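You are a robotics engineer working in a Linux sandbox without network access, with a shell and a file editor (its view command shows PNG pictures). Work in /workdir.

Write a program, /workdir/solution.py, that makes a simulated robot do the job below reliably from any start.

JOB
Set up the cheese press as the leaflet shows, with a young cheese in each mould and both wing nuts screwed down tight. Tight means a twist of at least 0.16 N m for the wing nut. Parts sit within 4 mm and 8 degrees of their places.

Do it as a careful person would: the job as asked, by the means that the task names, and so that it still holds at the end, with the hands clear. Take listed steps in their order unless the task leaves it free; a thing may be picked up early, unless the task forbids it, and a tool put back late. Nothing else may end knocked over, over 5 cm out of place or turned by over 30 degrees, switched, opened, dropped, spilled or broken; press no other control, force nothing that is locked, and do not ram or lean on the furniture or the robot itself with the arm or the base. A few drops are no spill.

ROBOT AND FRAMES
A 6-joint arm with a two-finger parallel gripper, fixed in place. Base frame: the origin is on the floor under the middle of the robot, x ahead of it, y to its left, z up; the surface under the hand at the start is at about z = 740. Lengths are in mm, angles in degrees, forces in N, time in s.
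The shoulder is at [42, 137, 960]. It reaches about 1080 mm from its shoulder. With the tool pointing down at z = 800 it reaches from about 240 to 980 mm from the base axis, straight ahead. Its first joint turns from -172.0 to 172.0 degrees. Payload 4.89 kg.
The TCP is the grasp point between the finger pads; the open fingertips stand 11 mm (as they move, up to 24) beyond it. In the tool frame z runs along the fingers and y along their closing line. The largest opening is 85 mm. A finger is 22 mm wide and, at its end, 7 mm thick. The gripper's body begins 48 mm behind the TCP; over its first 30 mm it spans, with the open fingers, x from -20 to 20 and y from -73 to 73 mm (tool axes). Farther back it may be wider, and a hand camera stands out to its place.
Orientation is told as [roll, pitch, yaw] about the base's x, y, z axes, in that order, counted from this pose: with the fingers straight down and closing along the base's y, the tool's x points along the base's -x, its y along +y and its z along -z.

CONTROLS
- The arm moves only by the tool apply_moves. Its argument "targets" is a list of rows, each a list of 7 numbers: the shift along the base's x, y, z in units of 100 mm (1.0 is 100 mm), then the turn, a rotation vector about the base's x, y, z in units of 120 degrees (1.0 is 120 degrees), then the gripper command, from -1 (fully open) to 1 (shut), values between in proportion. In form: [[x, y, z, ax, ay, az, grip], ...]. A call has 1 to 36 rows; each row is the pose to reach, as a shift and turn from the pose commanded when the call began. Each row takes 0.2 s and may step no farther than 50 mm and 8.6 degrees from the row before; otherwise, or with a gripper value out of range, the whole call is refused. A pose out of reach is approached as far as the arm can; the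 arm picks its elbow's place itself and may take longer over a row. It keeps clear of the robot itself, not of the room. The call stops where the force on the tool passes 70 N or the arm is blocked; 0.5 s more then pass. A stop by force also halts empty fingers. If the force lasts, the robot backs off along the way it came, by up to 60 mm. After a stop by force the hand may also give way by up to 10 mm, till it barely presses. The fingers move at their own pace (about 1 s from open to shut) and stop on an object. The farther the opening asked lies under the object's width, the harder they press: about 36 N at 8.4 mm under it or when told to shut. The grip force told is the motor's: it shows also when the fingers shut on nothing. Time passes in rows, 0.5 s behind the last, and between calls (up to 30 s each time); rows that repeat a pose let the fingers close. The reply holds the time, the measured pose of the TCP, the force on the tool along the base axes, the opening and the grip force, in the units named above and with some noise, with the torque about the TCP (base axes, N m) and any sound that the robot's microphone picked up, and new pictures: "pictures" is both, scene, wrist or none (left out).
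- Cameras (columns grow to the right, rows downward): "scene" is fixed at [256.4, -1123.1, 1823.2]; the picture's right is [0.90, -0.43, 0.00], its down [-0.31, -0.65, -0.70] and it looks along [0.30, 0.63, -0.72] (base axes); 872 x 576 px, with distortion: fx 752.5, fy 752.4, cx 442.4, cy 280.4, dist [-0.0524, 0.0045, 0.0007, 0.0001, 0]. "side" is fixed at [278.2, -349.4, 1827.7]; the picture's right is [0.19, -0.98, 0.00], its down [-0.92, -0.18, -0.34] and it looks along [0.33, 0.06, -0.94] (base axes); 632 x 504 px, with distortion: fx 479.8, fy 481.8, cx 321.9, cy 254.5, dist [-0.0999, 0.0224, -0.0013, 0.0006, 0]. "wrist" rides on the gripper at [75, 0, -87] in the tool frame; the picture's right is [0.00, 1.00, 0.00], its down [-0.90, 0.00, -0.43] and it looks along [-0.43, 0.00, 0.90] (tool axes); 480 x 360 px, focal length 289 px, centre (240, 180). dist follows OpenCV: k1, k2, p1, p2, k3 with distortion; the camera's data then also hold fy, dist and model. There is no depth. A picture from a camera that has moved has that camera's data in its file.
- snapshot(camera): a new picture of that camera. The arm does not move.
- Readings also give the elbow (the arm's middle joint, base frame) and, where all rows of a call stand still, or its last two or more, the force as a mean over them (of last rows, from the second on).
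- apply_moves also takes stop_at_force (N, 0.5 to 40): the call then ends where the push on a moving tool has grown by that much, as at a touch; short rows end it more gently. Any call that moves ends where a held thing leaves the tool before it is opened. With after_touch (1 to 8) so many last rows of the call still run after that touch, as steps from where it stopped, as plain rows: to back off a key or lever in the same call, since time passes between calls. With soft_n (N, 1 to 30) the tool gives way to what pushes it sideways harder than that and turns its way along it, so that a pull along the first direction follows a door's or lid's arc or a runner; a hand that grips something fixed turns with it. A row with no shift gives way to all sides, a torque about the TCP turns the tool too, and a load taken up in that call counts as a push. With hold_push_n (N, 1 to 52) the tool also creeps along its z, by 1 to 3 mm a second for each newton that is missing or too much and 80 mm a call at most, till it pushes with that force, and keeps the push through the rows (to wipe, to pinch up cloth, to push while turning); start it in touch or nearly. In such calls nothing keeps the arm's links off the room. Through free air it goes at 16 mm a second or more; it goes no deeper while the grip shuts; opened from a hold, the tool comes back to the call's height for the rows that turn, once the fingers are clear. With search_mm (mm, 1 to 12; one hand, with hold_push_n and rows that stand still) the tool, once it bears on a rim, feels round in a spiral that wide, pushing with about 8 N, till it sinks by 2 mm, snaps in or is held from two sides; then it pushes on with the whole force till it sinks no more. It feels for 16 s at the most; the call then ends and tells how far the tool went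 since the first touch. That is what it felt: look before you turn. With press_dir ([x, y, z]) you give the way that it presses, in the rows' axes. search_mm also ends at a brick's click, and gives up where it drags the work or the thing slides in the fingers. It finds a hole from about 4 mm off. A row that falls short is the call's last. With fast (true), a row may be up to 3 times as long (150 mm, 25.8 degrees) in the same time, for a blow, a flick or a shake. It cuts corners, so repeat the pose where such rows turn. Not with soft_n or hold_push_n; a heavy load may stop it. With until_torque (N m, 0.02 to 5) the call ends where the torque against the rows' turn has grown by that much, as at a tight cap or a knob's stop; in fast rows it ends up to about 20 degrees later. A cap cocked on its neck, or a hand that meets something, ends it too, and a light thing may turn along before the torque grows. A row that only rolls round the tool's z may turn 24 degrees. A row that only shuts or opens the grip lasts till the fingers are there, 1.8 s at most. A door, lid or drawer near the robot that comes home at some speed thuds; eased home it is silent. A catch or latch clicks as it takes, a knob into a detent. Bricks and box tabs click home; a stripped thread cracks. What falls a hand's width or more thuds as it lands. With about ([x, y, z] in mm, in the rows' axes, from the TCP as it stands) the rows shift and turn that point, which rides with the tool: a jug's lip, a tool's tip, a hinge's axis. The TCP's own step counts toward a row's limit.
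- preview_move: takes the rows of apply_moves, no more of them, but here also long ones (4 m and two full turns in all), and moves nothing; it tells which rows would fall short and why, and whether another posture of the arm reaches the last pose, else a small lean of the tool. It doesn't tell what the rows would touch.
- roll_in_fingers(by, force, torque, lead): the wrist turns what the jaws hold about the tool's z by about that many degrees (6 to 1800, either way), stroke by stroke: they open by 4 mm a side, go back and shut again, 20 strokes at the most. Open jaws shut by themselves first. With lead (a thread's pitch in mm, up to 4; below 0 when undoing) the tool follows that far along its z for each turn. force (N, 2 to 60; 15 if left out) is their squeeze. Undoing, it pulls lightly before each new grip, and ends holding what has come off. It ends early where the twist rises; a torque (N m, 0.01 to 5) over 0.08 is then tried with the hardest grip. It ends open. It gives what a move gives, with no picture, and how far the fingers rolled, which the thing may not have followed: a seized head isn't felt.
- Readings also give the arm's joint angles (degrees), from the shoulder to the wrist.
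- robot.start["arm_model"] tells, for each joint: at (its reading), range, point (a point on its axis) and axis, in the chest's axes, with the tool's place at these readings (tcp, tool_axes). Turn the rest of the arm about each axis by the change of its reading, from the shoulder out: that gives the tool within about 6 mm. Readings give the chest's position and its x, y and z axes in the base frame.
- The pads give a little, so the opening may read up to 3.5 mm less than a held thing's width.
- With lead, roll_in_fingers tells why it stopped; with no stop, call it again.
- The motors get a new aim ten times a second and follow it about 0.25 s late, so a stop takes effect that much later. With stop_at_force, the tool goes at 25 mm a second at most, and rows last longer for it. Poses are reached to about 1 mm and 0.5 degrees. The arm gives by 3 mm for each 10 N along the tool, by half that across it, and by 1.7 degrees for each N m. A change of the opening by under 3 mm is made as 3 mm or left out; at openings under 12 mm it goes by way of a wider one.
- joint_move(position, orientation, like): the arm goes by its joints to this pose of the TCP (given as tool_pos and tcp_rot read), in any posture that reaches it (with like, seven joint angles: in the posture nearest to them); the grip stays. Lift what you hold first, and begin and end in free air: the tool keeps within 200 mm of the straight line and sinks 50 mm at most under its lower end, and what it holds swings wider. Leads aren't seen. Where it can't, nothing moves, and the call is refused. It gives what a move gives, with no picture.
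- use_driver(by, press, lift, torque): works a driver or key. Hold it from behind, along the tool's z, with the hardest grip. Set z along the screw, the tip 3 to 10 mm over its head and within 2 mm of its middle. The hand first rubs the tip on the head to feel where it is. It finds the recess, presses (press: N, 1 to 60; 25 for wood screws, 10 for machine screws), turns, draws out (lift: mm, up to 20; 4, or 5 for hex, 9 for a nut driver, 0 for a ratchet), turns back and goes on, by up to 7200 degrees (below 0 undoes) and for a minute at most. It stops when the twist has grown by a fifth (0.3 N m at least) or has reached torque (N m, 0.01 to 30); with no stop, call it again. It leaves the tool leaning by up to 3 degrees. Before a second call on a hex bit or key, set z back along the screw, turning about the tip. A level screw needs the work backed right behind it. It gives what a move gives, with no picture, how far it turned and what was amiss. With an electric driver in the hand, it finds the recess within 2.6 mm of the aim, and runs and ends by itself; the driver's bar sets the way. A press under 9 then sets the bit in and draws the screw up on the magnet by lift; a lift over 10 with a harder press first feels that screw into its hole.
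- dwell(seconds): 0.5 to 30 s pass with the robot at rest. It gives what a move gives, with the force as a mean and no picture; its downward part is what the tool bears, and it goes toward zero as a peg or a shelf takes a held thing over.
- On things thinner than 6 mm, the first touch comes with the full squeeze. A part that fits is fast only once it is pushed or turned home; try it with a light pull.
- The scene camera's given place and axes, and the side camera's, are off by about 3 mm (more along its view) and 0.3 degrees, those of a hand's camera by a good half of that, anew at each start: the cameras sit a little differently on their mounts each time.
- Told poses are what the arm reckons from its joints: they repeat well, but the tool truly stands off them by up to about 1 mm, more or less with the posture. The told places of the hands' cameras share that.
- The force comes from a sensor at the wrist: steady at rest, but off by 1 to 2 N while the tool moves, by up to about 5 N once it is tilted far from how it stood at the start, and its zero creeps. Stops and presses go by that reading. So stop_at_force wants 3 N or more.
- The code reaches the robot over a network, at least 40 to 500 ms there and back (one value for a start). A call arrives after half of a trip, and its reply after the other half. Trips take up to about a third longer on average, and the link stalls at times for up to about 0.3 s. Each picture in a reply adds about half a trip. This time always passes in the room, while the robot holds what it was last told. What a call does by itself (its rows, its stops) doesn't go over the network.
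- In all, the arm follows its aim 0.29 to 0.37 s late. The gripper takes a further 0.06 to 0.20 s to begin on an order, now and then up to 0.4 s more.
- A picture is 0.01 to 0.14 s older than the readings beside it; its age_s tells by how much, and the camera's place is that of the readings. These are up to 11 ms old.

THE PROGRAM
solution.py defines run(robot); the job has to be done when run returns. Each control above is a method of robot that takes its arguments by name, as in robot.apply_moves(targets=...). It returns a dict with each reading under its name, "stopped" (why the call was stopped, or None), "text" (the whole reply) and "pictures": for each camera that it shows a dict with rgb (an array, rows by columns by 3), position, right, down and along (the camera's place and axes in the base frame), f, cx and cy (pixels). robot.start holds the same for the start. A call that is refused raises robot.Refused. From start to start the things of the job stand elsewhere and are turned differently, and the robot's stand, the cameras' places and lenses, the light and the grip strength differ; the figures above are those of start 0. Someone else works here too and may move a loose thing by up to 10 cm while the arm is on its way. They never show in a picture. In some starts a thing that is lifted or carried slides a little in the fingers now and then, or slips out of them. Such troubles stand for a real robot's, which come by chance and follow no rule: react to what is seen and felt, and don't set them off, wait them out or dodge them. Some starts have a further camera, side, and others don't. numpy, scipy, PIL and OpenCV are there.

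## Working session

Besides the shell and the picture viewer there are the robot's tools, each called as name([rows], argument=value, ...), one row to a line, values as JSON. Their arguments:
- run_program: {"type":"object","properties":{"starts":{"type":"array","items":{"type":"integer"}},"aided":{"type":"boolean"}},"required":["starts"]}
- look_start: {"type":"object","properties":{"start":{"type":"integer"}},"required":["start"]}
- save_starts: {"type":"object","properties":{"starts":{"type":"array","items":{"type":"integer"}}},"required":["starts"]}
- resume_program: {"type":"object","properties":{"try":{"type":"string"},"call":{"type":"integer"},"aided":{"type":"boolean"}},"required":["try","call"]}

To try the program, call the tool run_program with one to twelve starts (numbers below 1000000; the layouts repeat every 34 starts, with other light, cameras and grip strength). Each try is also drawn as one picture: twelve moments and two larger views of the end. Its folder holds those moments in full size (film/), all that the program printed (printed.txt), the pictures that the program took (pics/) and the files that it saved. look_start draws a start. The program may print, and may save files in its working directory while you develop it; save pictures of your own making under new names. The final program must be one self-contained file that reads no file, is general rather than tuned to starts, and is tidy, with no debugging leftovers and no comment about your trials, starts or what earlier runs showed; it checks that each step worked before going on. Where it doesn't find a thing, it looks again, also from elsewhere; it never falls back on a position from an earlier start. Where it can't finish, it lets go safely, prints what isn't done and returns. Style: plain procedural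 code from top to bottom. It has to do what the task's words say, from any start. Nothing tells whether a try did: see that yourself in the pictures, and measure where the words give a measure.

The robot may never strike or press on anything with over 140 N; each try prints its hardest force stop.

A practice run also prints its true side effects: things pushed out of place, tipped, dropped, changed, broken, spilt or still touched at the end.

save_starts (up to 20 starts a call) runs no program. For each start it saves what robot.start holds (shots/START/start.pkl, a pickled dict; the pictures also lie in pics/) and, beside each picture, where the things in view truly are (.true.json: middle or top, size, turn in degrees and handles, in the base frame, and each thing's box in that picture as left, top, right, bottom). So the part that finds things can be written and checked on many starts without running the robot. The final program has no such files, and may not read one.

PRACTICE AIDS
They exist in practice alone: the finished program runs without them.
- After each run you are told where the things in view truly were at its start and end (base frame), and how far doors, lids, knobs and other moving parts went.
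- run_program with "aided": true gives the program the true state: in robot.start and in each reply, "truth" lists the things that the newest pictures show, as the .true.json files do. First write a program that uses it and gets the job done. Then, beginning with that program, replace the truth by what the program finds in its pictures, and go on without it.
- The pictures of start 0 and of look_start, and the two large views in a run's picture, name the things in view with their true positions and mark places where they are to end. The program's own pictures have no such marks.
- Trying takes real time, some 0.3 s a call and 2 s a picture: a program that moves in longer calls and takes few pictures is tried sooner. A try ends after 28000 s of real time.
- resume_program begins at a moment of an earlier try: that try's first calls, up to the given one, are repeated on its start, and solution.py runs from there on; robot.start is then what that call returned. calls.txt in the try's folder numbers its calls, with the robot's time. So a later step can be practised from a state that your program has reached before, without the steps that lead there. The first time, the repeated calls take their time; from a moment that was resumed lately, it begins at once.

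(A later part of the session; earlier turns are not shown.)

```bash
cd /workdir; mkdir -p dev; cat > dev/summ.py <<'E'
import pickle, json, numpy as np
for s in range(40):
    d=pickle.load(open(f'shots/{s}/start.pkl','rb'))
    t={}
    th=json.load(open(f'shots/{s}/pics/000_scene.true.json'))['things']
    print('=====',s,list(d['pictures']),d['tool_pos'],d['tcp_rot'],d['chest position'],d['joint angles'], [ (c,p['rgb'].shape, np.round(p['position']).tolist()) for c,p in d['pictures'].items() if c!='wrist'])
    if s<12 or s>=34:
      for x in th: print('   ',x['name'],x['centre'],x['size'],x['yaw'],x['tilt'],x['foot_top_z'], 'box' in x, {k:v for k,v in x.items() if k not in ('name','centre','size','yaw','tilt','foot_top_z','box')})
E
python3 dev/summ.py | cut -c1-330 | head -230
```

```text
===== 0 ['scene', 'wrist', 'side'] [525.5, 194.7, 1022.7] [0.0, -0.2, 0.0] [0.1, 0.0, 959.9] [7.3, 1.7, 0.0, 106.1, 108.1, 90.1, 7.3] [('scene', (576, 872, 3), [256.0, -1123.0, 1823.0]), ('side', (504, 632, 3), [278.0, -349.0, 1828.0])]
    cheese press slate [581.0, -173.0, 834.0] [280.0, 124.0, 188.0] -97.0 0 [740.0, 928.0] True {}
    whey tray [635.0, 123.0, 750.0] [186.0, 90.0, 20.0] -119.0 0 [740.0, 760.0] True {}
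    cheese mould [388.0, 3.0, 775.0] [61.0, 61.0, 70.0] 64.0 0 [740.0, 810.0] True {}
    young cheese [893.0, 26.0, 760.0] [52.0, 52.0, 40.0] -47.0 0 [740.0, 780.0] True {}
    beech follower [462.0, 140.0, 768.0] [52.0, 52.0, 56.0] -154.0 0 [740.0, 796.0] True {}
    press spring [421.0, -122.0, 756.0] [20.0, 20.0, 32.0] 176.0 0 [740.0, 772.0] True {}
    cheese mould [534.0, -489.0, 775.0] [61.0, 61.0, 70.0] -130.0 0 [740.0, 810.0] True {}
    young cheese [596.0, -595.0, 760.0] [52.0, 52.0, 40.0] 113.0 0 [740.0, 780.0] True {}
    beech follower [432.0, -317.0, 768.0] [52.0, 52.0, 56.0] -32.0 0 [740.0, 796.0] True {}
    press spring [631.0, -418.0, 756.0] [20.0, 20.0, 32.0] -22.0 0 [740.0, 772.0] True {}
    oak press bar [741.0, -268.0, 748.0] [276.0, 36.0, 16.0] -105.0 0 [740.0, 756.0] True {}
    wing nut [755.0, -56.0, 749.0] [44.0, 19.0, 23.0] -19.0 90 [740.0, 759.0] True {}
    wing nut [530.0, -394.0, 749.0] [44.0, 19.0, 23.0] 63.0 90 [740.0, 759.0] True {}
===== 1 ['scene', 'wrist', 'side'] [523.0, 200.9, 1090.5] [0.0, 0.0, 0.0] [0.3, 0.0, 960.1] [8.1, -0.3, 0.0, 97.9, 97.7, 90.0, 8.1] [('scene', (576, 872, 3), [300.0, 913.0, 1609.0]), ('side', (504, 632, 3), [474.0, 49.0, 1911.0])]
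    cheese press slate [773.0, 294.0, 834.0] [280.0, 124.0, 188.0] -87.0 0 [740.0, 928.0] True {}
    whey tray [515.0, 298.0, 750.0] [186.0, 90.0, 20.0] -25.0 0 [740.0, 760.0] True {}
    cheese mould [617.0, 485.0, 775.0] [61.0, 61.0, 70.0] 46.0 0 [740.0, 810.0] True {}
    young cheese [816.0, 503.0, 760.0] [52.0, 52.0, 40.0] 155.0 0 [740.0, 780.0] True {}
    beech follower [910.0, 620.0, 768.0] [52.0, 52.0, 56.0] -32.0 0 [740.0, 796.0] True {}
    press spring [762.0, 586.0, 756.0] [20.0, 20.0, 32.0] -58.0 0 [740.0, 772.0] True {}
    cheese mould [537.0, 132.0, 775.0] [61.0, 61.0, 70.0] -14.0 0 [740.0, 810.0] True {}
    young cheese [736.0, 30.0, 760.0] [52.0, 52.0, 40.0] 119.0 0 [740.0, 780.0] True {}
    beech follower [589.0, 16.0, 768.0] [52.0, 52.0, 56.0] 83.0 0 [740.0, 796.0] True {}
    press spring [739.0, -96.0, 756.0] [20.0, 20.0, 32.0] -16.0 0 [740.0, 772.0] True {}
    oak press bar [896.0, 220.0, 748.0] [276.0, 36.0, 16.0] -96.0 0 [740.0, 756.0] True {}
    wing nut [651.0, 639.0, 749.0] [44.0, 19.0, 23.0] 62.0 90 [740.0, 759.0] True {}
    wing nut [874.0, -113.0, 749.0] [44.0, 19.0, 23.0] 134.0 90 [740.0, 759.0] True {}
===== 2 ['scene', 'wrist', 'side'] [387.8, 437.6, 1083.5] [0.1, -0.1, -0.1] [-0.2, -0.2, 959.9] [38.9, 5.6, 0.0, 92.8, 98.6, 90.0, 39.0] [('scene', (576, 872, 3), [418.0, -349.0, 1652.0]), ('side', (504, 632, 3), [843.0, 44.0, 1826.0])]
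    cheese press slate [739.0, 261.0, 834.0] [280.0, 124.0, 188.0] -88.0 0 [740.0, 928.0] True {}
    whey tray [498.0, 192.0, 750.0] [186.0, 90.0, 20.0] 20.0 0 [740.0, 760.0] True {}
    cheese mould [626.0, 508.0, 775.0] [61.0, 61.0, 70.0] 18.0 0 [740.0, 810.0] True {}
    young cheese [805.0, 561.0, 760.0] [52.0, 52.0, 40.0] 49.0 0 [740.0, 780.0] True {}
    beech follower [483.0, 377.0, 768.0] [52.0, 52.0, 56.0] 126.0 0 [740.0, 796.0] True {}
    press spring [643.0, 437.0, 756.0] [20.0, 20.0, 32.0] 112.0 0 [740.0, 772.0] True {}
    cheese mould [614.0, -43.0, 775.0] [61.0, 61.0, 70.0] -44.0 0 [740.0, 810.0] True {}
    young cheese [751.0, 66.0, 760.0] [52.0, 52.0, 40.0] -14.0 0 [740.0, 780.0] True {}
    beech follower [584.0, 74.0, 768.0] [52.0, 52.0, 56.0] 175.0 0 [740.0, 796.0] True {}
    press spring [621.0, -137.0, 756.0] [20.0, 20.0, 32.0] 101.0 0 [740.0, 772.0] True {}
    oak press bar [887.0, 336.0, 748.0] [276.0, 36.0, 16.0] -80.0 0 [740.0, 756.0] True {}
    wing nut [770.0, 462.0, 749.0] [44.0, 19.0, 23.0] -91.0 90 [740.0, 759.0] True {}
    wing nut [785.0, -65.0, 749.0] [44.0, 19.0, 23.0] 127.0 90 [740.0, 759.0] True {}
===== 3 ['scene', 'wrist', 'side'] [553.1, 6.3, 1029.9] [0.0, 0.0, 0.0] [0.0, -0.1, 960.1] [-15.0, -0.1, 0.0, 106.9, 106.8, 90.0, -15.0] [('scene', (576, 872, 3), [285.0, 914.0, 1995.0]), ('side', (504, 632, 3), [176.0, 324.0, 2148.0])]
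    cheese press slate [725.0, 315.0, 834.0] [280.0, 124.0, 188.0] -86.0 0 [740.0, 928.0] True {}
    whey tray [501.0, 260.0, 750.0] [186.0, 90.0, 20.0] 18.0 0 [740.0, 760.0] True {}
    cheese mould [945.0, 489.0, 775.0] [61.0, 61.0, 70.0] -28.0 0 [740.0, 810.0] True {}
    young cheese [523.0, 490.0, 760.0] [52.0, 52.0, 40.0] 122.0 0 [740.0, 780.0] True {}
    beech follower [615.0, 524.0, 768.0] [52.0, 52.0, 56.0] -8.0 0 [740.0, 796.0] True {}
    press spring [606.0, 435.0, 756.0] [20.0, 20.0, 32.0] -102.0 0 [740.0, 772.0] True {}
    cheese mould [593.0, 40.0, 775.0] [61.0, 61.0, 70.0] 6.0 0 [740.0, 810.0] True {}
    young cheese [703.0, -20.0, 760.0] [52.0, 52.0, 40.0] -2.0 0 [740.0, 780.0] True {}
    beech follower [510.0, -18.0, 768.0] [52.0, 52.0, 56.0] -96.0 0 [740.0, 796.0] True {}
    press spring [925.0, 285.0, 756.0] [20.0, 20.0, 32.0] -21.0 0 [740.0, 772.0] True {}
    oak press bar [838.0, 300.0, 748.0] [276.0, 36.0, 16.0] -90.0 0 [740.0, 756.0] True {}
    wing nut [574.0, 628.0, 749.0] [44.0, 19.0, 23.0] -79.0 90 [740.0, 759.0] True {}
    wing nut [709.0, 93.0, 749.0] [44.0, 19.0, 23.0] 6.0 90 [740.0, 759.0] True {}
===== 4 ['scene', 'wrist', 'side'] [637.4, -107.0, 1020.8] [0.0, 0.0, 0.0] [-0.1, -0.1, 960.1] [-23.7, 13.0, 0.0, 93.4, 106.5, 90.0, -23.7] [('scene', (576, 872, 3), [94.0, 971.0, 1892.0]), ('side', (504, 632, 3), [416.0, 259.0, 1895.0])]
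    cheese press slate [664.0, 289.0, 834.0] [280.0, 124.0, 188.0] -90.0 0 [740.0, 928.0] True {}
    whey tray [432.0, 270.0, 750.0] [186.0, 90.0, 20.0] 63.0 0 [740.0, 760.0] True {}
    cheese mould [421.0, 490.0, 775.0] [61.0, 61.0, 70.0] 172.0 0 [740.0, 810.0] True {}
    young cheese [641.0, 561.0, 760.0] [52.0, 52.0, 40.0] -101.0 0 [740.0, 780.0] True {}
    beech follower [853.0, 556.0, 768.0] [52.0, 52.0, 56.0] 154.0 0 [740.0, 796.0] True {}
    press spring [781.0, 354.0, 756.0] [20.0, 20.0, 32.0] 94.0 0 [740.0, 772.0] True {}
    cheese mould [439.0, -3.0, 775.0] [61.0, 61.0, 70.0] 54.0 0 [740.0, 810.0] True {}
    young cheese [765.0, -90.0, 760.0] [52.0, 52.0, 40.0] 49.0 0 [740.0, 780.0] True {}
    beech follower [601.0, 6.0, 768.0] [52.0, 52.0, 56.0] 63.0 0 [740.0, 796.0] True {}
    press spring [663.0, 15.0, 756.0] [20.0, 20.0, 32.0] 95.0 0 [740.0, 772.0] True {}
    oak press bar [780.0, 135.0, 748.0] [276.0, 36.0, 16.0] -92.0 0 [740.0, 756.0] True {}
    wing nut [926.0, 400.0, 749.0] [44.0, 19.0, 23.0] -131.0 90 [740.0, 759.0] True {}
    wing nut [574.0, 119.0, 749.0] [44.0, 19.0, 23.0] 8.0 90 [740.0, 759.0] True {}
    cheese press leaflet [930.0, -75.0, 873.0] [420.0, 193.0, 265.0] -89.0 0 [740.0, 1005.0] True {}
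===== 5 ['scene', 'wrist', 'side'] [413.4, 267.7, 1091.8] [0.1, -0.1, 0.0] [-0.0, -0.0, 959.9] [19.5, -9.1, 0.0, 105.8, 96.8, 90.0, 19.5] [('scene', (576, 872, 3), [386.0, 1005.0, 1531.0]), ('side', (504, 632, 3), [366.0, 249.0, 1886.0])]
    cheese press slate [673.0, 250.0, 834.0] [280.0, 124.0, 188.0] -90.0 0 [740.0, 928.0] True {}
    whey tray [434.0, 336.0, 750.0] [186.0, 90.0, 20.0] -2.0 0 [740.0, 760.0] True {}
    cheese mould [764.0, 482.0, 775.0] [61.0, 61.0, 70.0] -70.0 0 [740.0, 810.0] True {}
    young cheese [492.0, 636.0, 760.0] [52.0, 52.0, 40.0] 34.0 0 [740.0, 780.0] True {}
    beech follower [426.0, 460.0, 768.0] [52.0, 52.0, 56.0] 81.0 0 [740.0, 796.0] True {}
    press spring [561.0, 256.0, 756.0] [20.0, 20.0, 32.0] 145.0 0 [740.0, 772.0] True {}
    cheese mould [461.0, 136.0, 775.0] [61.0, 61.0, 70.0] -32.0 0 [740.0, 810.0] True {}
    young cheese [629.0, 21.0, 760.0] [52.0, 52.0, 40.0] 60.0 0 [740.0, 780.0] True {}
    beech follower [509.0, -116.0, 768.0] [52.0, 52.0, 56.0] 159.0 0 [740.0, 796.0] True {}
    press spring [630.0, -114.0, 756.0] [20.0, 20.0, 32.0] -112.0 0 [740.0, 772.0] True {}
    oak press bar [850.0, 418.0, 748.0] [276.0, 36.0, 16.0] -90.0 0 [740.0, 756.0] True {}
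    wing nut [661.0, 584.0, 749.0] [44.0, 19.0, 23.0] 25.0 90 [740.0, 759.0] True {}
    wing nut [720.0, -65.0, 749.0] [44.0, 19.0, 23.0] 69.0 90 [740.0, 759.0] True {}
===== 6 ['scene', 'wrist', 'side'] [434.7, -52.8, 1016.8] [0.0, 0.0, 0.2] [0.1, 0.0, 960.1] [-28.8, -16.8, 0.0, 122.8, 106.0, 90.0, -28.9] [('scene', (576, 872, 3), [437.0, -266.0, 1668.0]), ('side', (504, 632, 3), [782.0, 346.0, 1816.0])]
    cheese press slate [731.0, 200.0, 834.0] [280.0, 124.0, 188.0] -90.0 0 [740.0, 928.0] True {}
    whey tray [532.0, 278.0, 750.0] [186.0, 90.0, 20.0] 88.0 0 [740.0, 760.0] True {}
    cheese mould [476.0, 449.0, 775.0] [61.0, 61.0, 70.0] 105.0 0 [740.0, 810.0] True {}
    young cheese [643.0, 515.0, 760.0] [52.0, 52.0, 40.0] -158.0 0 [740.0, 780.0] True {}
    beech follower [671.0, 416.0, 768.0] [52.0, 52.0, 56.0] -105.0 0 [740.0, 796.0] True {}
    press spring [927.0, 350.0, 756.0] [20.0, 20.0, 32.0] -54.0 0 [740.0, 772.0] True {}
    cheese mould [600.0, 65.0, 775.0] [61.0, 61.0, 70.0] 140.0 0 [740.0, 810.0] True {}
    young cheese [582.0, -41.0, 760.0] [52.0, 52.0, 40.0] 45.0 0 [740.0, 780.0] True {}
    beech follower [761.0, -36.0, 768.0] [52.0, 52.0, 56.0] -2.0 0 [740.0, 796.0] True {}
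    press spring [622.0, 186.0, 756.0] [20.0, 20.0, 32.0] 175.0 0 [740.0, 772.0] True {}
    oak press bar [832.0, 176.0, 748.0] [276.0, 36.0, 16.0] -90.0 0 [740.0, 756.0] True {}
    wing nut [728.0, 564.0, 749.0] [44.0, 19.0, 23.0] 168.0 90 [740.0, 759.0] True {}
    wing nut [690.0, -5.0, 749.0] [44.0, 19.0, 23.0] -171.0 90 [740.0, 759.0] True {}
===== 7 ['scene', 'wrist', 'side'] [423.8, -145.3, 1087.8] [0.0, 0.0, 0.0] [-0.0, -0.1, 960.1] [-41.7, -16.7, 0.0, 112.2, 95.5, 90.0, -41.8] [('scene', (576, 872, 3), [-24.0, 782.0, 1418.0]), ('side', (504, 632, 3), [369.0, 154.0, 1902.0])]
    cheese press slate [679.0, 216.0, 834.0] [280.0, 124.0, 188.0] -94.0 0 [740.0, 928.0] True {}
    whey tray [453.0, 169.0, 750.0] [186.0, 90.0, 20.0] 29.0 0 [740.0, 760.0] True {}
    cheese mould [640.0, 437.0, 775.0] [61.0, 61.0, 70.0] -2.0 0 [740.0, 810.0] True {}
    young cheese [740.0, 518.0, 760.0] [52.0, 52.0, 40.0] -31.0 0 [740.0, 780.0] True {}
    beech follower [505.0, 432.0, 768.0] [52.0, 52.0, 56.0] -163.0 0 [740.0, 796.0] True {}
    press spring [605.0, 589.0, 756.0] [20.0, 20.0, 32.0] -94.0 0 [740.0, 772.0] True {}
    cheese mould [538.0, 11.0, 775.0] [61.0, 61.0, 70.0] 92.0 0 [740.0, 810.0] True {}
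    young cheese [656.0, -108.0, 760.0] [52.0, 52.0, 40.0] -121.0 0 [740.0, 780.0] True {}
    beech follower [754.0, -203.0, 768.0] [52.0, 52.0, 56.0] -71.0 0 [740.0, 796.0] True {}
    press spring [687.0, 27.0, 756.0] [20.0, 20.0, 32.0] -93.0 0 [740.0, 772.0] True {}
    oak press bar [810.0, 261.0, 748.0] [276.0, 36.0, 16.0] -87.0 0 [740.0, 756.0] True {}
    wing nut [738.0, 402.0, 749.0] [44.0, 19.0, 23.0] -90.0 90 [740.0, 759.0] True {}
    wing nut [617.0, -1.0, 749.0] [44.0, 19.0, 23.0] -137.0 90 [740.0, 759.0] True {}
===== 8 ['scene', 'wrist', 'side'] [493.3, -285.0, 1079.5] [0.0, 0.0, 0.0] [-0.1, 0.0, 959.9] [-48.3, 1.9, 0.0, 97.4, 99.3, 90.0, -48.3] [('scene', (576, 872, 3), [-16.0, 990.0, 1670.0]), ('side', (504, 632, 3), [596.0, 92.0, 1868.0])]
    cheese press slate [723.0, 250.0, 834.0] [280.0, 124.0, 188.0] -90.0 0 [740.0, 928.0] True {}
    whey tray [466.0, 213.0, 750.0] [186.0, 90.0, 20.0] 6.0 0 [740.0, 760.0] True {}
    cheese mould [588.0, 409.0, 775.0] [61.0, 61.0, 70.0] -126.0 0 [740.0, 810.0] True {}
    young cheese [791.0, 468.0, 760.0] [52.0, 52.0, 40.0] 0.0 0 [740.0, 780.0] True {}
    beech follower [581.0, 563.0, 768.0] [52.0, 52.0, 56.0] -142.0 0 [740.0, 796.0] True {}
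    press spring [881.0, 238.0, 756.0] [20.0, 20.0, 32.0] 59.0 0 [740.0, 772.0] True {}
    cheese mould [689.0, -8.0, 775.0] [61.0, 61.0, 70.0] 99.0 0 [740.0, 810.0] True {}
    young cheese [808.0, -31.0, 760.0] [52.0, 52.0, 40.0] -86.0 0 [740.0, 780.0] True {}
    beech follower [598.0, 29.0, 768.0] [52.0, 52.0, 56.0] -178.0 0 [740.0, 796.0] True {}
    press spring [604.0, 139.0, 756.0] [20.0, 20.0, 32.0] -151.0 0 [740.0, 772.0] True {}
    oak press bar [827.0, 240.0, 748.0] [276.0, 36.0, 16.0] -91.0 0 [740.0, 756.0] True {}
    wing nut [902.0, 414.0, 749.0] [44.0, 19.0, 23.0] 39.0 90 [740.0, 759.0] True {}
    wing nut [601.0, -37.0, 749.0] [44.0, 19.0, 23.0] 176.0 90 [740.0, 759.0] True {}
===== 9 ['scene', 'wrist', 'side'] [523.8, -215.9, 1043.5] [-0.1, 0.0, 0.0] [-0.2, 0.1, 960.0] [-40.1, 1.9, 0.0, 102.8, 104.8, 90.0, -40.1] [('scene', (576, 872, 3), [358.0, 932.0, 1440.0]), ('side', (504, 632, 3), [446.0, 151.0, 1830.0])]
    cheese press slate [689.0, 226.0, 834.0] [280.0, 124.0, 188.0] -89.0 0 [740.0, 928.0] True {}
    whey tray [501.0, 357.0, 750.0] [186.0, 90.0, 20.0] -90.0 0 [740.0, 760.0] True {}
    cheese mould [695.0, 623.0, 775.0] [61.0, 61.0, 70.0] -123.0 0 [740.0, 810.0] True {}
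    young cheese [999.0, 333.0, 760.0] [52.0, 52.0, 40.0] -17.0 0 [740.0, 780.0] True {}
    beech follower [945.0, 211.0, 768.0] [52.0, 52.0, 56.0] 69.0 0 [740.0, 796.0] True {}
    press spring [870.0, 454.0, 756.0] [20.0, 20.0, 32.0] 119.0 0 [740.0, 772.0] True {}
    cheese mould [756.0, -5.0, 775.0] [61.0, 61.0, 70.0] 100.0 0 [740.0, 810.0] True {}
    young cheese [497.0, 90.0, 760.0] [52.0, 52.0, 40.0] -153.0 0 [740.0, 780.0] True {}
    beech follower [500.0, 186.0, 768.0] [52.0, 52.0, 56.0] -43.0 0 [740.0, 796.0] True {}
    press spring [664.0, -98.0, 756.0] [20.0, 20.0, 32.0] 174.0 0 [740.0, 772.0] True {}
    oak press bar [811.0, 268.0, 748.0] [276.0, 36.0, 16.0] -92.0 0 [740.0, 756.0] True {}
    wing nut [690.0, 445.0, 749.0] [44.0, 19.0, 23.0] 97.0 90 [740.0, 759.0] True {}
    wing nut [845.0, 79.0, 749.0] [44.0, 19.0, 23.0] 98.0 90 [740.0, 759.0] True {}
===== 10 ['scene', 'wrist', 'side'] [364.0, 285.9, 1042.7] [0.0, 0.1, 0.0] [-0.1, -0.1, 960.0] [24.5, -11.6, 0.0, 115.1, 103.4, 90.0, 24.4] [('scene', (576, 872, 3), [389.0, -338.0, 1661.0]), ('side', (504, 632, 3), [362.0, 231.0, 1876.0])]
    cheese press slate [672.0, 305.0, 834.0] [280.0, 124.0, 188.0] -85.0 0 [740.0, 928.0] True {}
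    whey tray [432.0, 353.0, 750.0] [186.0, 90.0, 20.0] 26.0 0 [740.0, 760.0] True {}
    cheese mould [838.0, 487.0, 775.0] [61.0, 61.0, 70.0] -76.0 0 [740.0, 810.0] True {}
    young cheese [531.0, 660.0, 760.0] [52.0, 52.0, 40.0] 53.0 0 [740.0, 780.0] True {}
    beech follower [656.0, 604.0, 768.0] [52.0, 52.0, 56.0] -152.0 0 [740.0, 796.0] True {}
    press spring [524.0, 539.0, 756.0] [20.0, 20.0, 32.0] -5.0 0 [740.0, 772.0] True {}
    cheese mould [485.0, -24.0, 775.0] [61.0, 61.0, 70.0] 24.0 0 [740.0, 810.0] True {}
    young cheese [711.0, 23.0, 760.0] [52.0, 52.0, 40.0] -15.0 0 [740.0, 780.0] True {}
    beech follower [914.0, 298.0, 768.0] [52.0, 52.0, 56.0] 76.0 0 [740.0, 796.0] True {}
    press spring [466.0, 98.0, 756.0] [20.0, 20.0, 32.0] 178.0 0 [740.0, 772.0] True {}
    oak press bar [803.0, 288.0, 748.0] [276.0, 36.0, 16.0] -94.0 0 [740.0, 756.0] True {}
    wing nut [527.0, 490.0, 749.0] [44.0, 19.0, 23.0] 0.0 90 [740.0, 759.0] True {}
    wing nut [471.0, 189.0, 749.0] [44.0, 19.0, 23.0] -2.0 90 [740.0, 759.0] True {}
===== 11 ['scene', 'wrist', 'side'] [571.4, -235.1, 1047.8] [-0.1, 0.0, 0.0] [0.0, -0.1, 960.2] [-38.4, 8.8, 0.0, 94.5, 103.4, 90.1, -38.4] [('scene', (576, 872, 3), [393.0, 975.0, 1526.0]), ('side', (504, 632, 3), [700.0, 379.0, 1905.0])]
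    cheese press slate [734.0, 266.0, 834.0] [280.0, 124.0, 188.0] -92.0 0 [740.0, 928.0] True {}
    whey tray [529.0, 203.0, 750.0] [186.0, 90.0, 20.0] -145.0 0 [740.0, 760.0] True {}
    cheese mould [918.0, 571.0, 775.0] [61.0, 61.0, 70.0] -168.0 0 [740.0, 810.0] True {}
    young cheese [640.0, 682.0, 760.0] [52.0, 52.0, 40.0] -5.0 0 [740.0, 780.0] True {}
    beech follower [560.0, 350.0, 768.0] [52.0, 52.0, 56.0] -50.0 0 [740.0, 796.0] True {}
    press spring [725.0, 443.0, 756.0] [20.0, 20.0, 32.0] -29.0 0 [740.0, 772.0] True {}
    cheese mould [631.0, 22.0, 775.0] [61.0, 61.0, 70.0] -150.0 0 [740.0, 810.0] True {}
    young cheese [468.0, -12.0, 760.0] [52.0, 52.0, 40.0] 143.0 0 [740.0, 780.0] True {}
    beech follower [838.0, -55.0, 768.0] [52.0, 52.0, 56.0] 168.0 0 [740.0, 796.0] True {}
    press spring [772.0, -87.0, 756.0] [20.0, 20.0, 32.0] -36.0 0 [740.0, 772.0] True {}
    oak press bar [858.0, 306.0, 748.0] [276.0, 36.0, 16.0] -87.0 0 [740.0, 756.0] True {}
    wing nut [814.0, 527.0, 749.0] [44.0, 19.0, 23.0] -118.0 90 [740.0, 759.0] True {}
    wing nut [764.0, 48.0, 749.0] [44.0, 19.0, 23.0] 155.0 90 [740.0, 759.0] True {}
===== 12 ['scene', 'wrist', 'side'] [293.9, 376.4, 1057.9] [0.1, 0.0, 0.1] [-0.0, -0.0, 960.0] [40.5, -8.3, 0.0, 110.2, 101.9, 90.0, 40.4] [('scene', (576, 872, 3), [257.0, 1018.0, 1459.0]), ('side', (504, 632, 3), [341.0, 340.0, 1893.0])]
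===== 13 ['scene', 'wrist', 'side'] [581.3, -34.2, 1084.6] [0.0, 0.0, 0.0] [0.0, -0.1, 960.0] [-18.6, 2.3, 0.0, 96.2, 98.5, 90.0, -18.6] [('scene', (576, 872, 3), [-59.0, 1099.0, 1768.0]), ('side', (504, 632, 3), [321.0, 240.0, 1873.0])]
===== 14 ['scene', 'wrist', 'side'] [547.7, 117.0, 1007.6] [0.0, 0.0, 0.1] [0.0, -0.1, 960.1] [-2.0, 2.1, 0.0, 108.1, 110.2, 90.0, -2.1] [('scene', (576, 872, 3), [452.0, -606.0, 1738.0]), ('side', (504, 632, 3), [949.0, -37.0, 1848.0])]
===== 15 ['scene', 'wrist', 'side'] [370.2, 238.4, 1075.2] [0.1, -0.1, 0.0] [-0.1, 0.0, 960.0] [17.5, -16.6, 0.0, 114.0, 97.5, 90.0, 17.5] [('scene', (576, 872, 3), [496.0, -506.0, 1490.0]), ('side', (504, 632, 3), [651.0, 410.0, 1876.0])]
===== 16 ['scene', 'wrist', 'side'] [401.0, -173.2, 989.6] [-0.2, 0.2, 0.2] [-0.0, -0.0, 960.1] [-47.2, -14.7, 0.0, 125.6, 110.9, 90.3, -47.4] [('scene', (576, 872, 3), [535.0, -651.0, 1441.0]), ('side', (504, 632, 3), [429.0, 192.0, 1852.0])]
===== 17 ['scene', 'wrist', 'side'] [554.7, 162.8, 1039.5] [0.0, 0.0, 0.1] [-0.0, -0.0, 960.0] [3.3, 3.4, 0.0, 101.8, 105.2, 90.0, 3.2] [('scene', (576, 872, 3), [260.0, 947.0, 1482.0]), ('side', (504, 632, 3), [980.0, 121.0, 1892.0])]
===== 18 ['scene', 'wrist', 'side'] [576.9, 26.0, 1056.5] [-0.1, -0.1, -0.1] [-0.0, -0.0, 960.1] [-12.1, 2.3, 0.0, 100.4, 102.8, 90.1, -12.0] [('scene', (576, 872, 3), [208.0, 1174.0, 1771.0]), ('side', (504, 632, 3), [435.0, 215.0, 1826.0])]
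===== 19 ['scene', 'wrist', 'side'] [277.0, 576.6, 1052.0] [0.0, 0.0, -0.1] [0.1, -0.0, 959.9] [56.8, 15.9, 0.0, 85.1, 101.0, 90.0, 56.9] [('scene', (576, 872, 3), [190.0, -17.0, 1665.0]), ('side', (504, 632, 3), [634.0, 561.0, 1852.0])]
===== 20 ['scene', 'wrist', 'side'] [567.8, 10.5, 1091.8] [0.0, 0.0, 0.0] [0.2, -0.1, 959.9] [-14.1, 0.1, 0.0, 97.4, 97.5, 90.0, -14.1] [('scene', (576, 872, 3), [135.0, 914.0, 1432.0]), ('side', (504, 632, 3), [780.0, 281.0, 1850.0])]
===== 21 ['scene', 'wrist', 'side'] [483.5, -107.8, 1007.7] [0.0, 0.1, 0.0] [-0.2, -0.2, 960.0] [-32.1, -7.1, 0.0, 116.8, 109.6, 90.1, -32.1] [('scene', (576, 872, 3), [214.0, 897.0, 1396.0]), ('side', (504, 632, 3), [467.0, 225.0, 1892.0])]
===== 22 ['scene', 'wrist', 'side'] [569.6, 286.0, 1048.0] [0.0, 0.1, 0.1] [0.1, 0.1, 960.1] [16.0, 11.8, 0.0, 90.9, 102.6, 90.0, 16.0] [('scene', (576, 872, 3), [307.0, -737.0, 1645.0]), ('side', (504, 632, 3), [548.0, 9.0, 1818.0])]
===== 23 ['scene', 'wrist', 'side'] [439.5, 265.9, 1064.1] [0.0, 0.0, 0.0] [0.0, -0.1, 960.0] [18.2, -5.5, 0.0, 106.8, 101.2, 90.0, 18.2] [('scene', (576, 872, 3), [201.0, -342.0, 1585.0]), ('side', (504, 632, 3), [358.0, 342.0, 1852.0])]
===== 24 ['scene', 'wrist', 'side'] [407.0, 253.7, 1088.9] [0.0, 0.0, 0.0] [-0.1, -0.2, 960.1] [18.0, -11.0, 0.0, 107.8, 96.8, 90.0, 18.0] [('scene', (576, 872, 3), [55.0, 785.0, 1447.0]), ('side', (504, 632, 3), [807.0, 214.0, 1879.0])]
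===== 25 ['scene', 'wrist', 'side'] [438.1, -93.7, 1080.8] [0.0, 0.0, 0.0] [-0.2, 0.0, 960.0] [-34.1, -16.9, 0.0, 113.4, 96.4, 90.0, -34.0] [('scene', (576, 872, 3), [274.0, 708.0, 1604.0]), ('side', (504, 632, 3), [483.0, 64.0, 1812.0])]
===== 26 ['scene', 'wrist', 'side'] [210.5, 501.0, 1059.9] [0.0, 0.0, 0.0] [-0.0, 0.1, 960.1] [58.4, 3.0, 0.0, 99.1, 102.1, 90.0, 58.4] [('scene', (576, 872, 3), [288.0, -546.0, 1391.0]), ('side', (504, 632, 3), [242.0, 95.0, 1855.0])]
===== 27 ['scene', 'wrist', 'side'] [493.7, -5.8, 987.9] [-0.1, 0.0, 0.0] [0.0, 0.0, 959.8] [-18.7, -6.5, 0.0, 119.4, 112.9, 90.1, -18.8] [('scene', (576, 872, 3), [169.0, 682.0, 1559.0]), ('side', (504, 632, 3), [364.0, 116.0, 1839.0])]
===== 28 ['scene', 'wrist', 'side'] [423.0, 240.3, 1055.1] [0.0, 0.0, 0.0] [0.1, -0.1, 960.0] [15.5, -9.4, 0.0, 111.5, 102.1, 90.0, 15.5] [('scene', (576, 872, 3), [88.0, 1352.0, 1731.0]), ('side', (504, 632, 3), [857.0, 5.0, 1918.0])]
===== 29 ['scene', 'wrist', 'side'] [522.1, 203.3, 1072.3] [0.0, 0.0, 0.0] [-0.1, -0.1, 960.2] [8.4, 0.2, 0.0, 100.2, 100.4, 90.0, 8.4] [('scene', (576, 872, 3), [-156.0, -588.0, 1674.0]), ('side', (504, 632, 3), [413.0, 340.0, 1875.0])]
===== 30 ['scene', 'wrist', 'side'] [451.3, 329.4, 1043.3] [0.0, 0.1, 0.1] [0.0, -0.0, 960.0] [24.9, 2.0, 0.0, 102.7, 104.6, 90.0, 24.8] [('scene', (576, 872, 3), [384.0, -347.0, 1639.0]), ('side', (504, 632, 3), [434.0, 324.0, 1814.0])]
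===== 31 ['scene', 'wrist', 'side'] [453.7, -132.8, 1070.5] [0.0, 0.0, 0.0] [0.0, 0.0, 959.9] [-37.4, -12.8, 0.0, 111.9, 99.1, 90.0, -37.5] [('scene', (576, 872, 3), [256.0, 930.0, 1492.0]), ('side', (504, 632, 3), [581.0, 218.0, 1878.0])]
===== 32 ['scene', 'wrist', 'side'] [222.1, 477.8, 1065.1] [0.0, 0.0, 0.0] [-0.0, 0.0, 959.9] [55.9, 0.3, 0.0, 101.1, 101.4, 90.0, 55.9] [('scene', (576, 872, 3), [168.0, -323.0, 1622.0]), ('side', (504, 632, 3), [294.0, 235.0, 1894.0])]
===== 33 ['scene', 'wrist', 'side'] [549.3, 109.8, 1087.5] [0.0, 0.1, 0.0] [-0.1, 0.2, 959.9] [-2.8, -0.6, 0.0, 98.7, 98.1, 90.0, -2.8] [('scene', (576, 872, 3), [54.0, -838.0, 1585.0]), ('side', (504, 632, 3), [444.0, 107.0, 1921.0])]
===== 34 ['scene', 'wrist', 'side'] [278.1, -447.2, 1071.9] [0.0, 0.0, 0.0] [-0.0, 0.1, 960.0] [-79.6, -0.9, 0.0, 101.3, 100.4, 90.0, -79.7] [('scene', (576, 872, 3), [378.0, -773.0, 1692.0]), ('side', (504, 632, 3), [440.0, -126.0, 1876.0])]
    cheese press slate [581.0, -173.0, 834.0] [280.0, 124.0, 188.0] -97.0 0 [740.0, 928.0] True {}
    whey tray [635.0, 123.0, 750.0] [186.0, 90.0, 20.0] -119.0 0 [740.0, 760.0] True {}
    cheese mould [388.0, 3.0, 775.0] [61.0, 61.0, 70.0] 64.0 0 [740.0, 810.0] True {}
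    young cheese [893.0, 26.0, 760.0] [52.0, 52.0, 40.0] -47.0 0 [740.0, 780.0] True {}
    beech follower [462.0, 140.0, 768.0] [52.0, 52.0, 56.0] -154.0 0 [740.0, 796.0] True {}
    press spring [421.0, -122.0, 756.0] [20.0, 20.0, 32.0] 176.0 0 [740.0, 772.0] True {}
    cheese mould [534.0, -489.0, 775.0] [61.0, 61.0, 70.0] -130.0 0 [740.0, 810.0] True {}
    young cheese [596.0, -595.0, 760.0] [52.0, 52.0, 40.0] 113.0 0 [740.0, 780.0] True {}
    beech follower [432.0, -317.0, 768.0] [52.0, 52.0, 56.0] -32.0 0 [740.0, 796.0] True {}
    press spring [631.0, -418.0, 756.0] [20.0, 20.0, 32.0] -22.0 0 [740.0, 772.0] True {}
    oak press bar [741.0, -268.0, 748.0] [276.0, 36.0, 16.0] -105.0 0 [740.0, 756.0] True {}
    wing nut [755.0, -56.0, 749.0] [44.0, 19.0, 23.0] -19.0 90 [740.0, 759.0] True {}
    wing nut [530.0, -394.0, 749.0] [44.0, 19.0, 23.0] 63.0 90 [740.0, 759.0] True {}
===== 35 ['scene', 'wrist', 'side'] [580.2, -111.8, 989.9] [0.0, 0.0, 0.0] [-0.1, 0.1, 960.1] [-26.7, 7.1, 0.0, 105.3, 112.5, 90.0, -26.7] [('scene', (576, 872, 3), [268.0, 1001.0, 1489.0]), ('side', (504, 632, 3), [227.0, 315.0, 1855.0])]
    cheese press slate [773.0, 294.0, 834.0] [280.0, 124.0, 188.0] -87.0 0 [740.0, 928.0] True {}
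    whey tray [515.0, 298.0, 750.0] [186.0, 90.0, 20.0] -25.0 0 [740.0, 760.0] True {}
    cheese mould [617.0, 485.0, 775.0] [61.0, 61.0, 70.0] 46.0 0 [740.0, 810.0] True {}
    young cheese [816.0, 503.0, 760.0] [52.0, 52.0, 40.0] 155.0 0 [740.0, 780.0] True {}
    beech follower [910.0, 620.0, 768.0] [52.0, 52.0, 56.0] -32.0 0 [740.0, 796.0] True {}
    press spring [762.0, 586.0, 756.0] [20.0, 20.0, 32.0] -58.0 0 [740.0, 772.0] True {}
    cheese mould [537.0, 132.0, 775.0] [61.0, 61.0, 70.0] -14.0 0 [740.0, 810.0] True {}
    young cheese [736.0, 30.0, 760.0] [52.0, 52.0, 40.0] 119.0 0 [740.0, 780.0] True {}
    beech follower [589.0, 16.0, 768.0] [52.0, 52.0, 56.0] 83.0 0 [740.0, 796.0] True {}
    press spring [739.0, -96.0, 756.0] [20.0, 20.0, 32.0] -16.0 0 [740.0, 772.0] True {}
    oak press bar [896.0, 220.0, 748.0] [276.0, 36.0, 16.0] -96.0 0 [740.0, 756.0] True {}
    wing nut [651.0, 639.0, 749.0] [44.0, 19.0, 23.0] 62.0 90 [740.0, 759.0] True {}
    wing nut [874.0, -113.0, 749.0] [44.0, 19.0, 23.0] 134.0 90 [740.0, 759.0] True {}
===== 36 ['scene', 'wrist', 'side'] [560.4, -14.8, 1059.2] [0.0, 0.0, 0.0] [0.1, 0.1, 960.1] [-17.2, -0.1, 0.0, 102.4, 102.4, 90.0, -17.2] [('scene', (576, 872, 3), [293.0, -1121.0, 1920.0]), ('side', (504, 632, 3), [663.0, 478.0, 1813.0])]
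    cheese press slate [739.0, 261.0, 834.0] [280.0, 124.0, 188.0] -88.0 0 [740.0, 928.0] True {}
    whey tray [498.0, 192.0, 750.0] [186.0, 90.0, 20.0] 20.0 0 [740.0, 760.0] True {}
    cheese mould [626.0, 508.0, 775.0] [61.0, 61.0, 70.0] 18.0 0 [740.0, 810.0] True {}
    young cheese [805.0, 561.0, 760.0] [52.0, 52.0, 40.0] 49.0 0 [740.0, 780.0] True {}
    beech follower [483.0, 377.0, 768.0] [52.0, 52.0, 56.0] 126.0 0 [740.0, 796.0] True {}
    press spring [643.0, 437.0, 756.0] [20.0, 20.0, 32.0] 112.0 0 [740.0, 772.0] True {}
    cheese mould [614.0, -43.0, 775.0] [61.0, 61.0, 70.0] -44.0 0 [740.0, 810.0] True {}
    young cheese [751.0, 66.0, 760.0] [52.0, 52.0, 40.0] -14.0 0 [740.0, 780.0] True {}
    beech follower [584.0, 74.0, 768.0] [52.0, 52.0, 56.0] 175.0 0 [740.0, 796.0] True {}
    press spring [621.0, -137.0, 756.0] [20.0, 20.0, 32.0] 101.0 0 [740.0, 772.0] True {}
```

```bash
cd /workdir; cat > dev/mont.py <<'E'
import pickle, json, numpy as np, cv2
for g in range(0,36,6):
    ims=[]
    for s in range(g,g+6):
        im=cv2.imread(f'shots/{s}/pics/000_scene.png')
        cv2.putText(im,str(s),(10,30),0,1,(0,0,255),2)
        ims.append(im)
    m=np.vstack([np.hstack(ims[i:i+2]) for i in (0,2,4)])
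    cv2.imwrite(f'dev/m{g}.png',m)
E
python3 dev/mont.py
```

```text
(no output)
```

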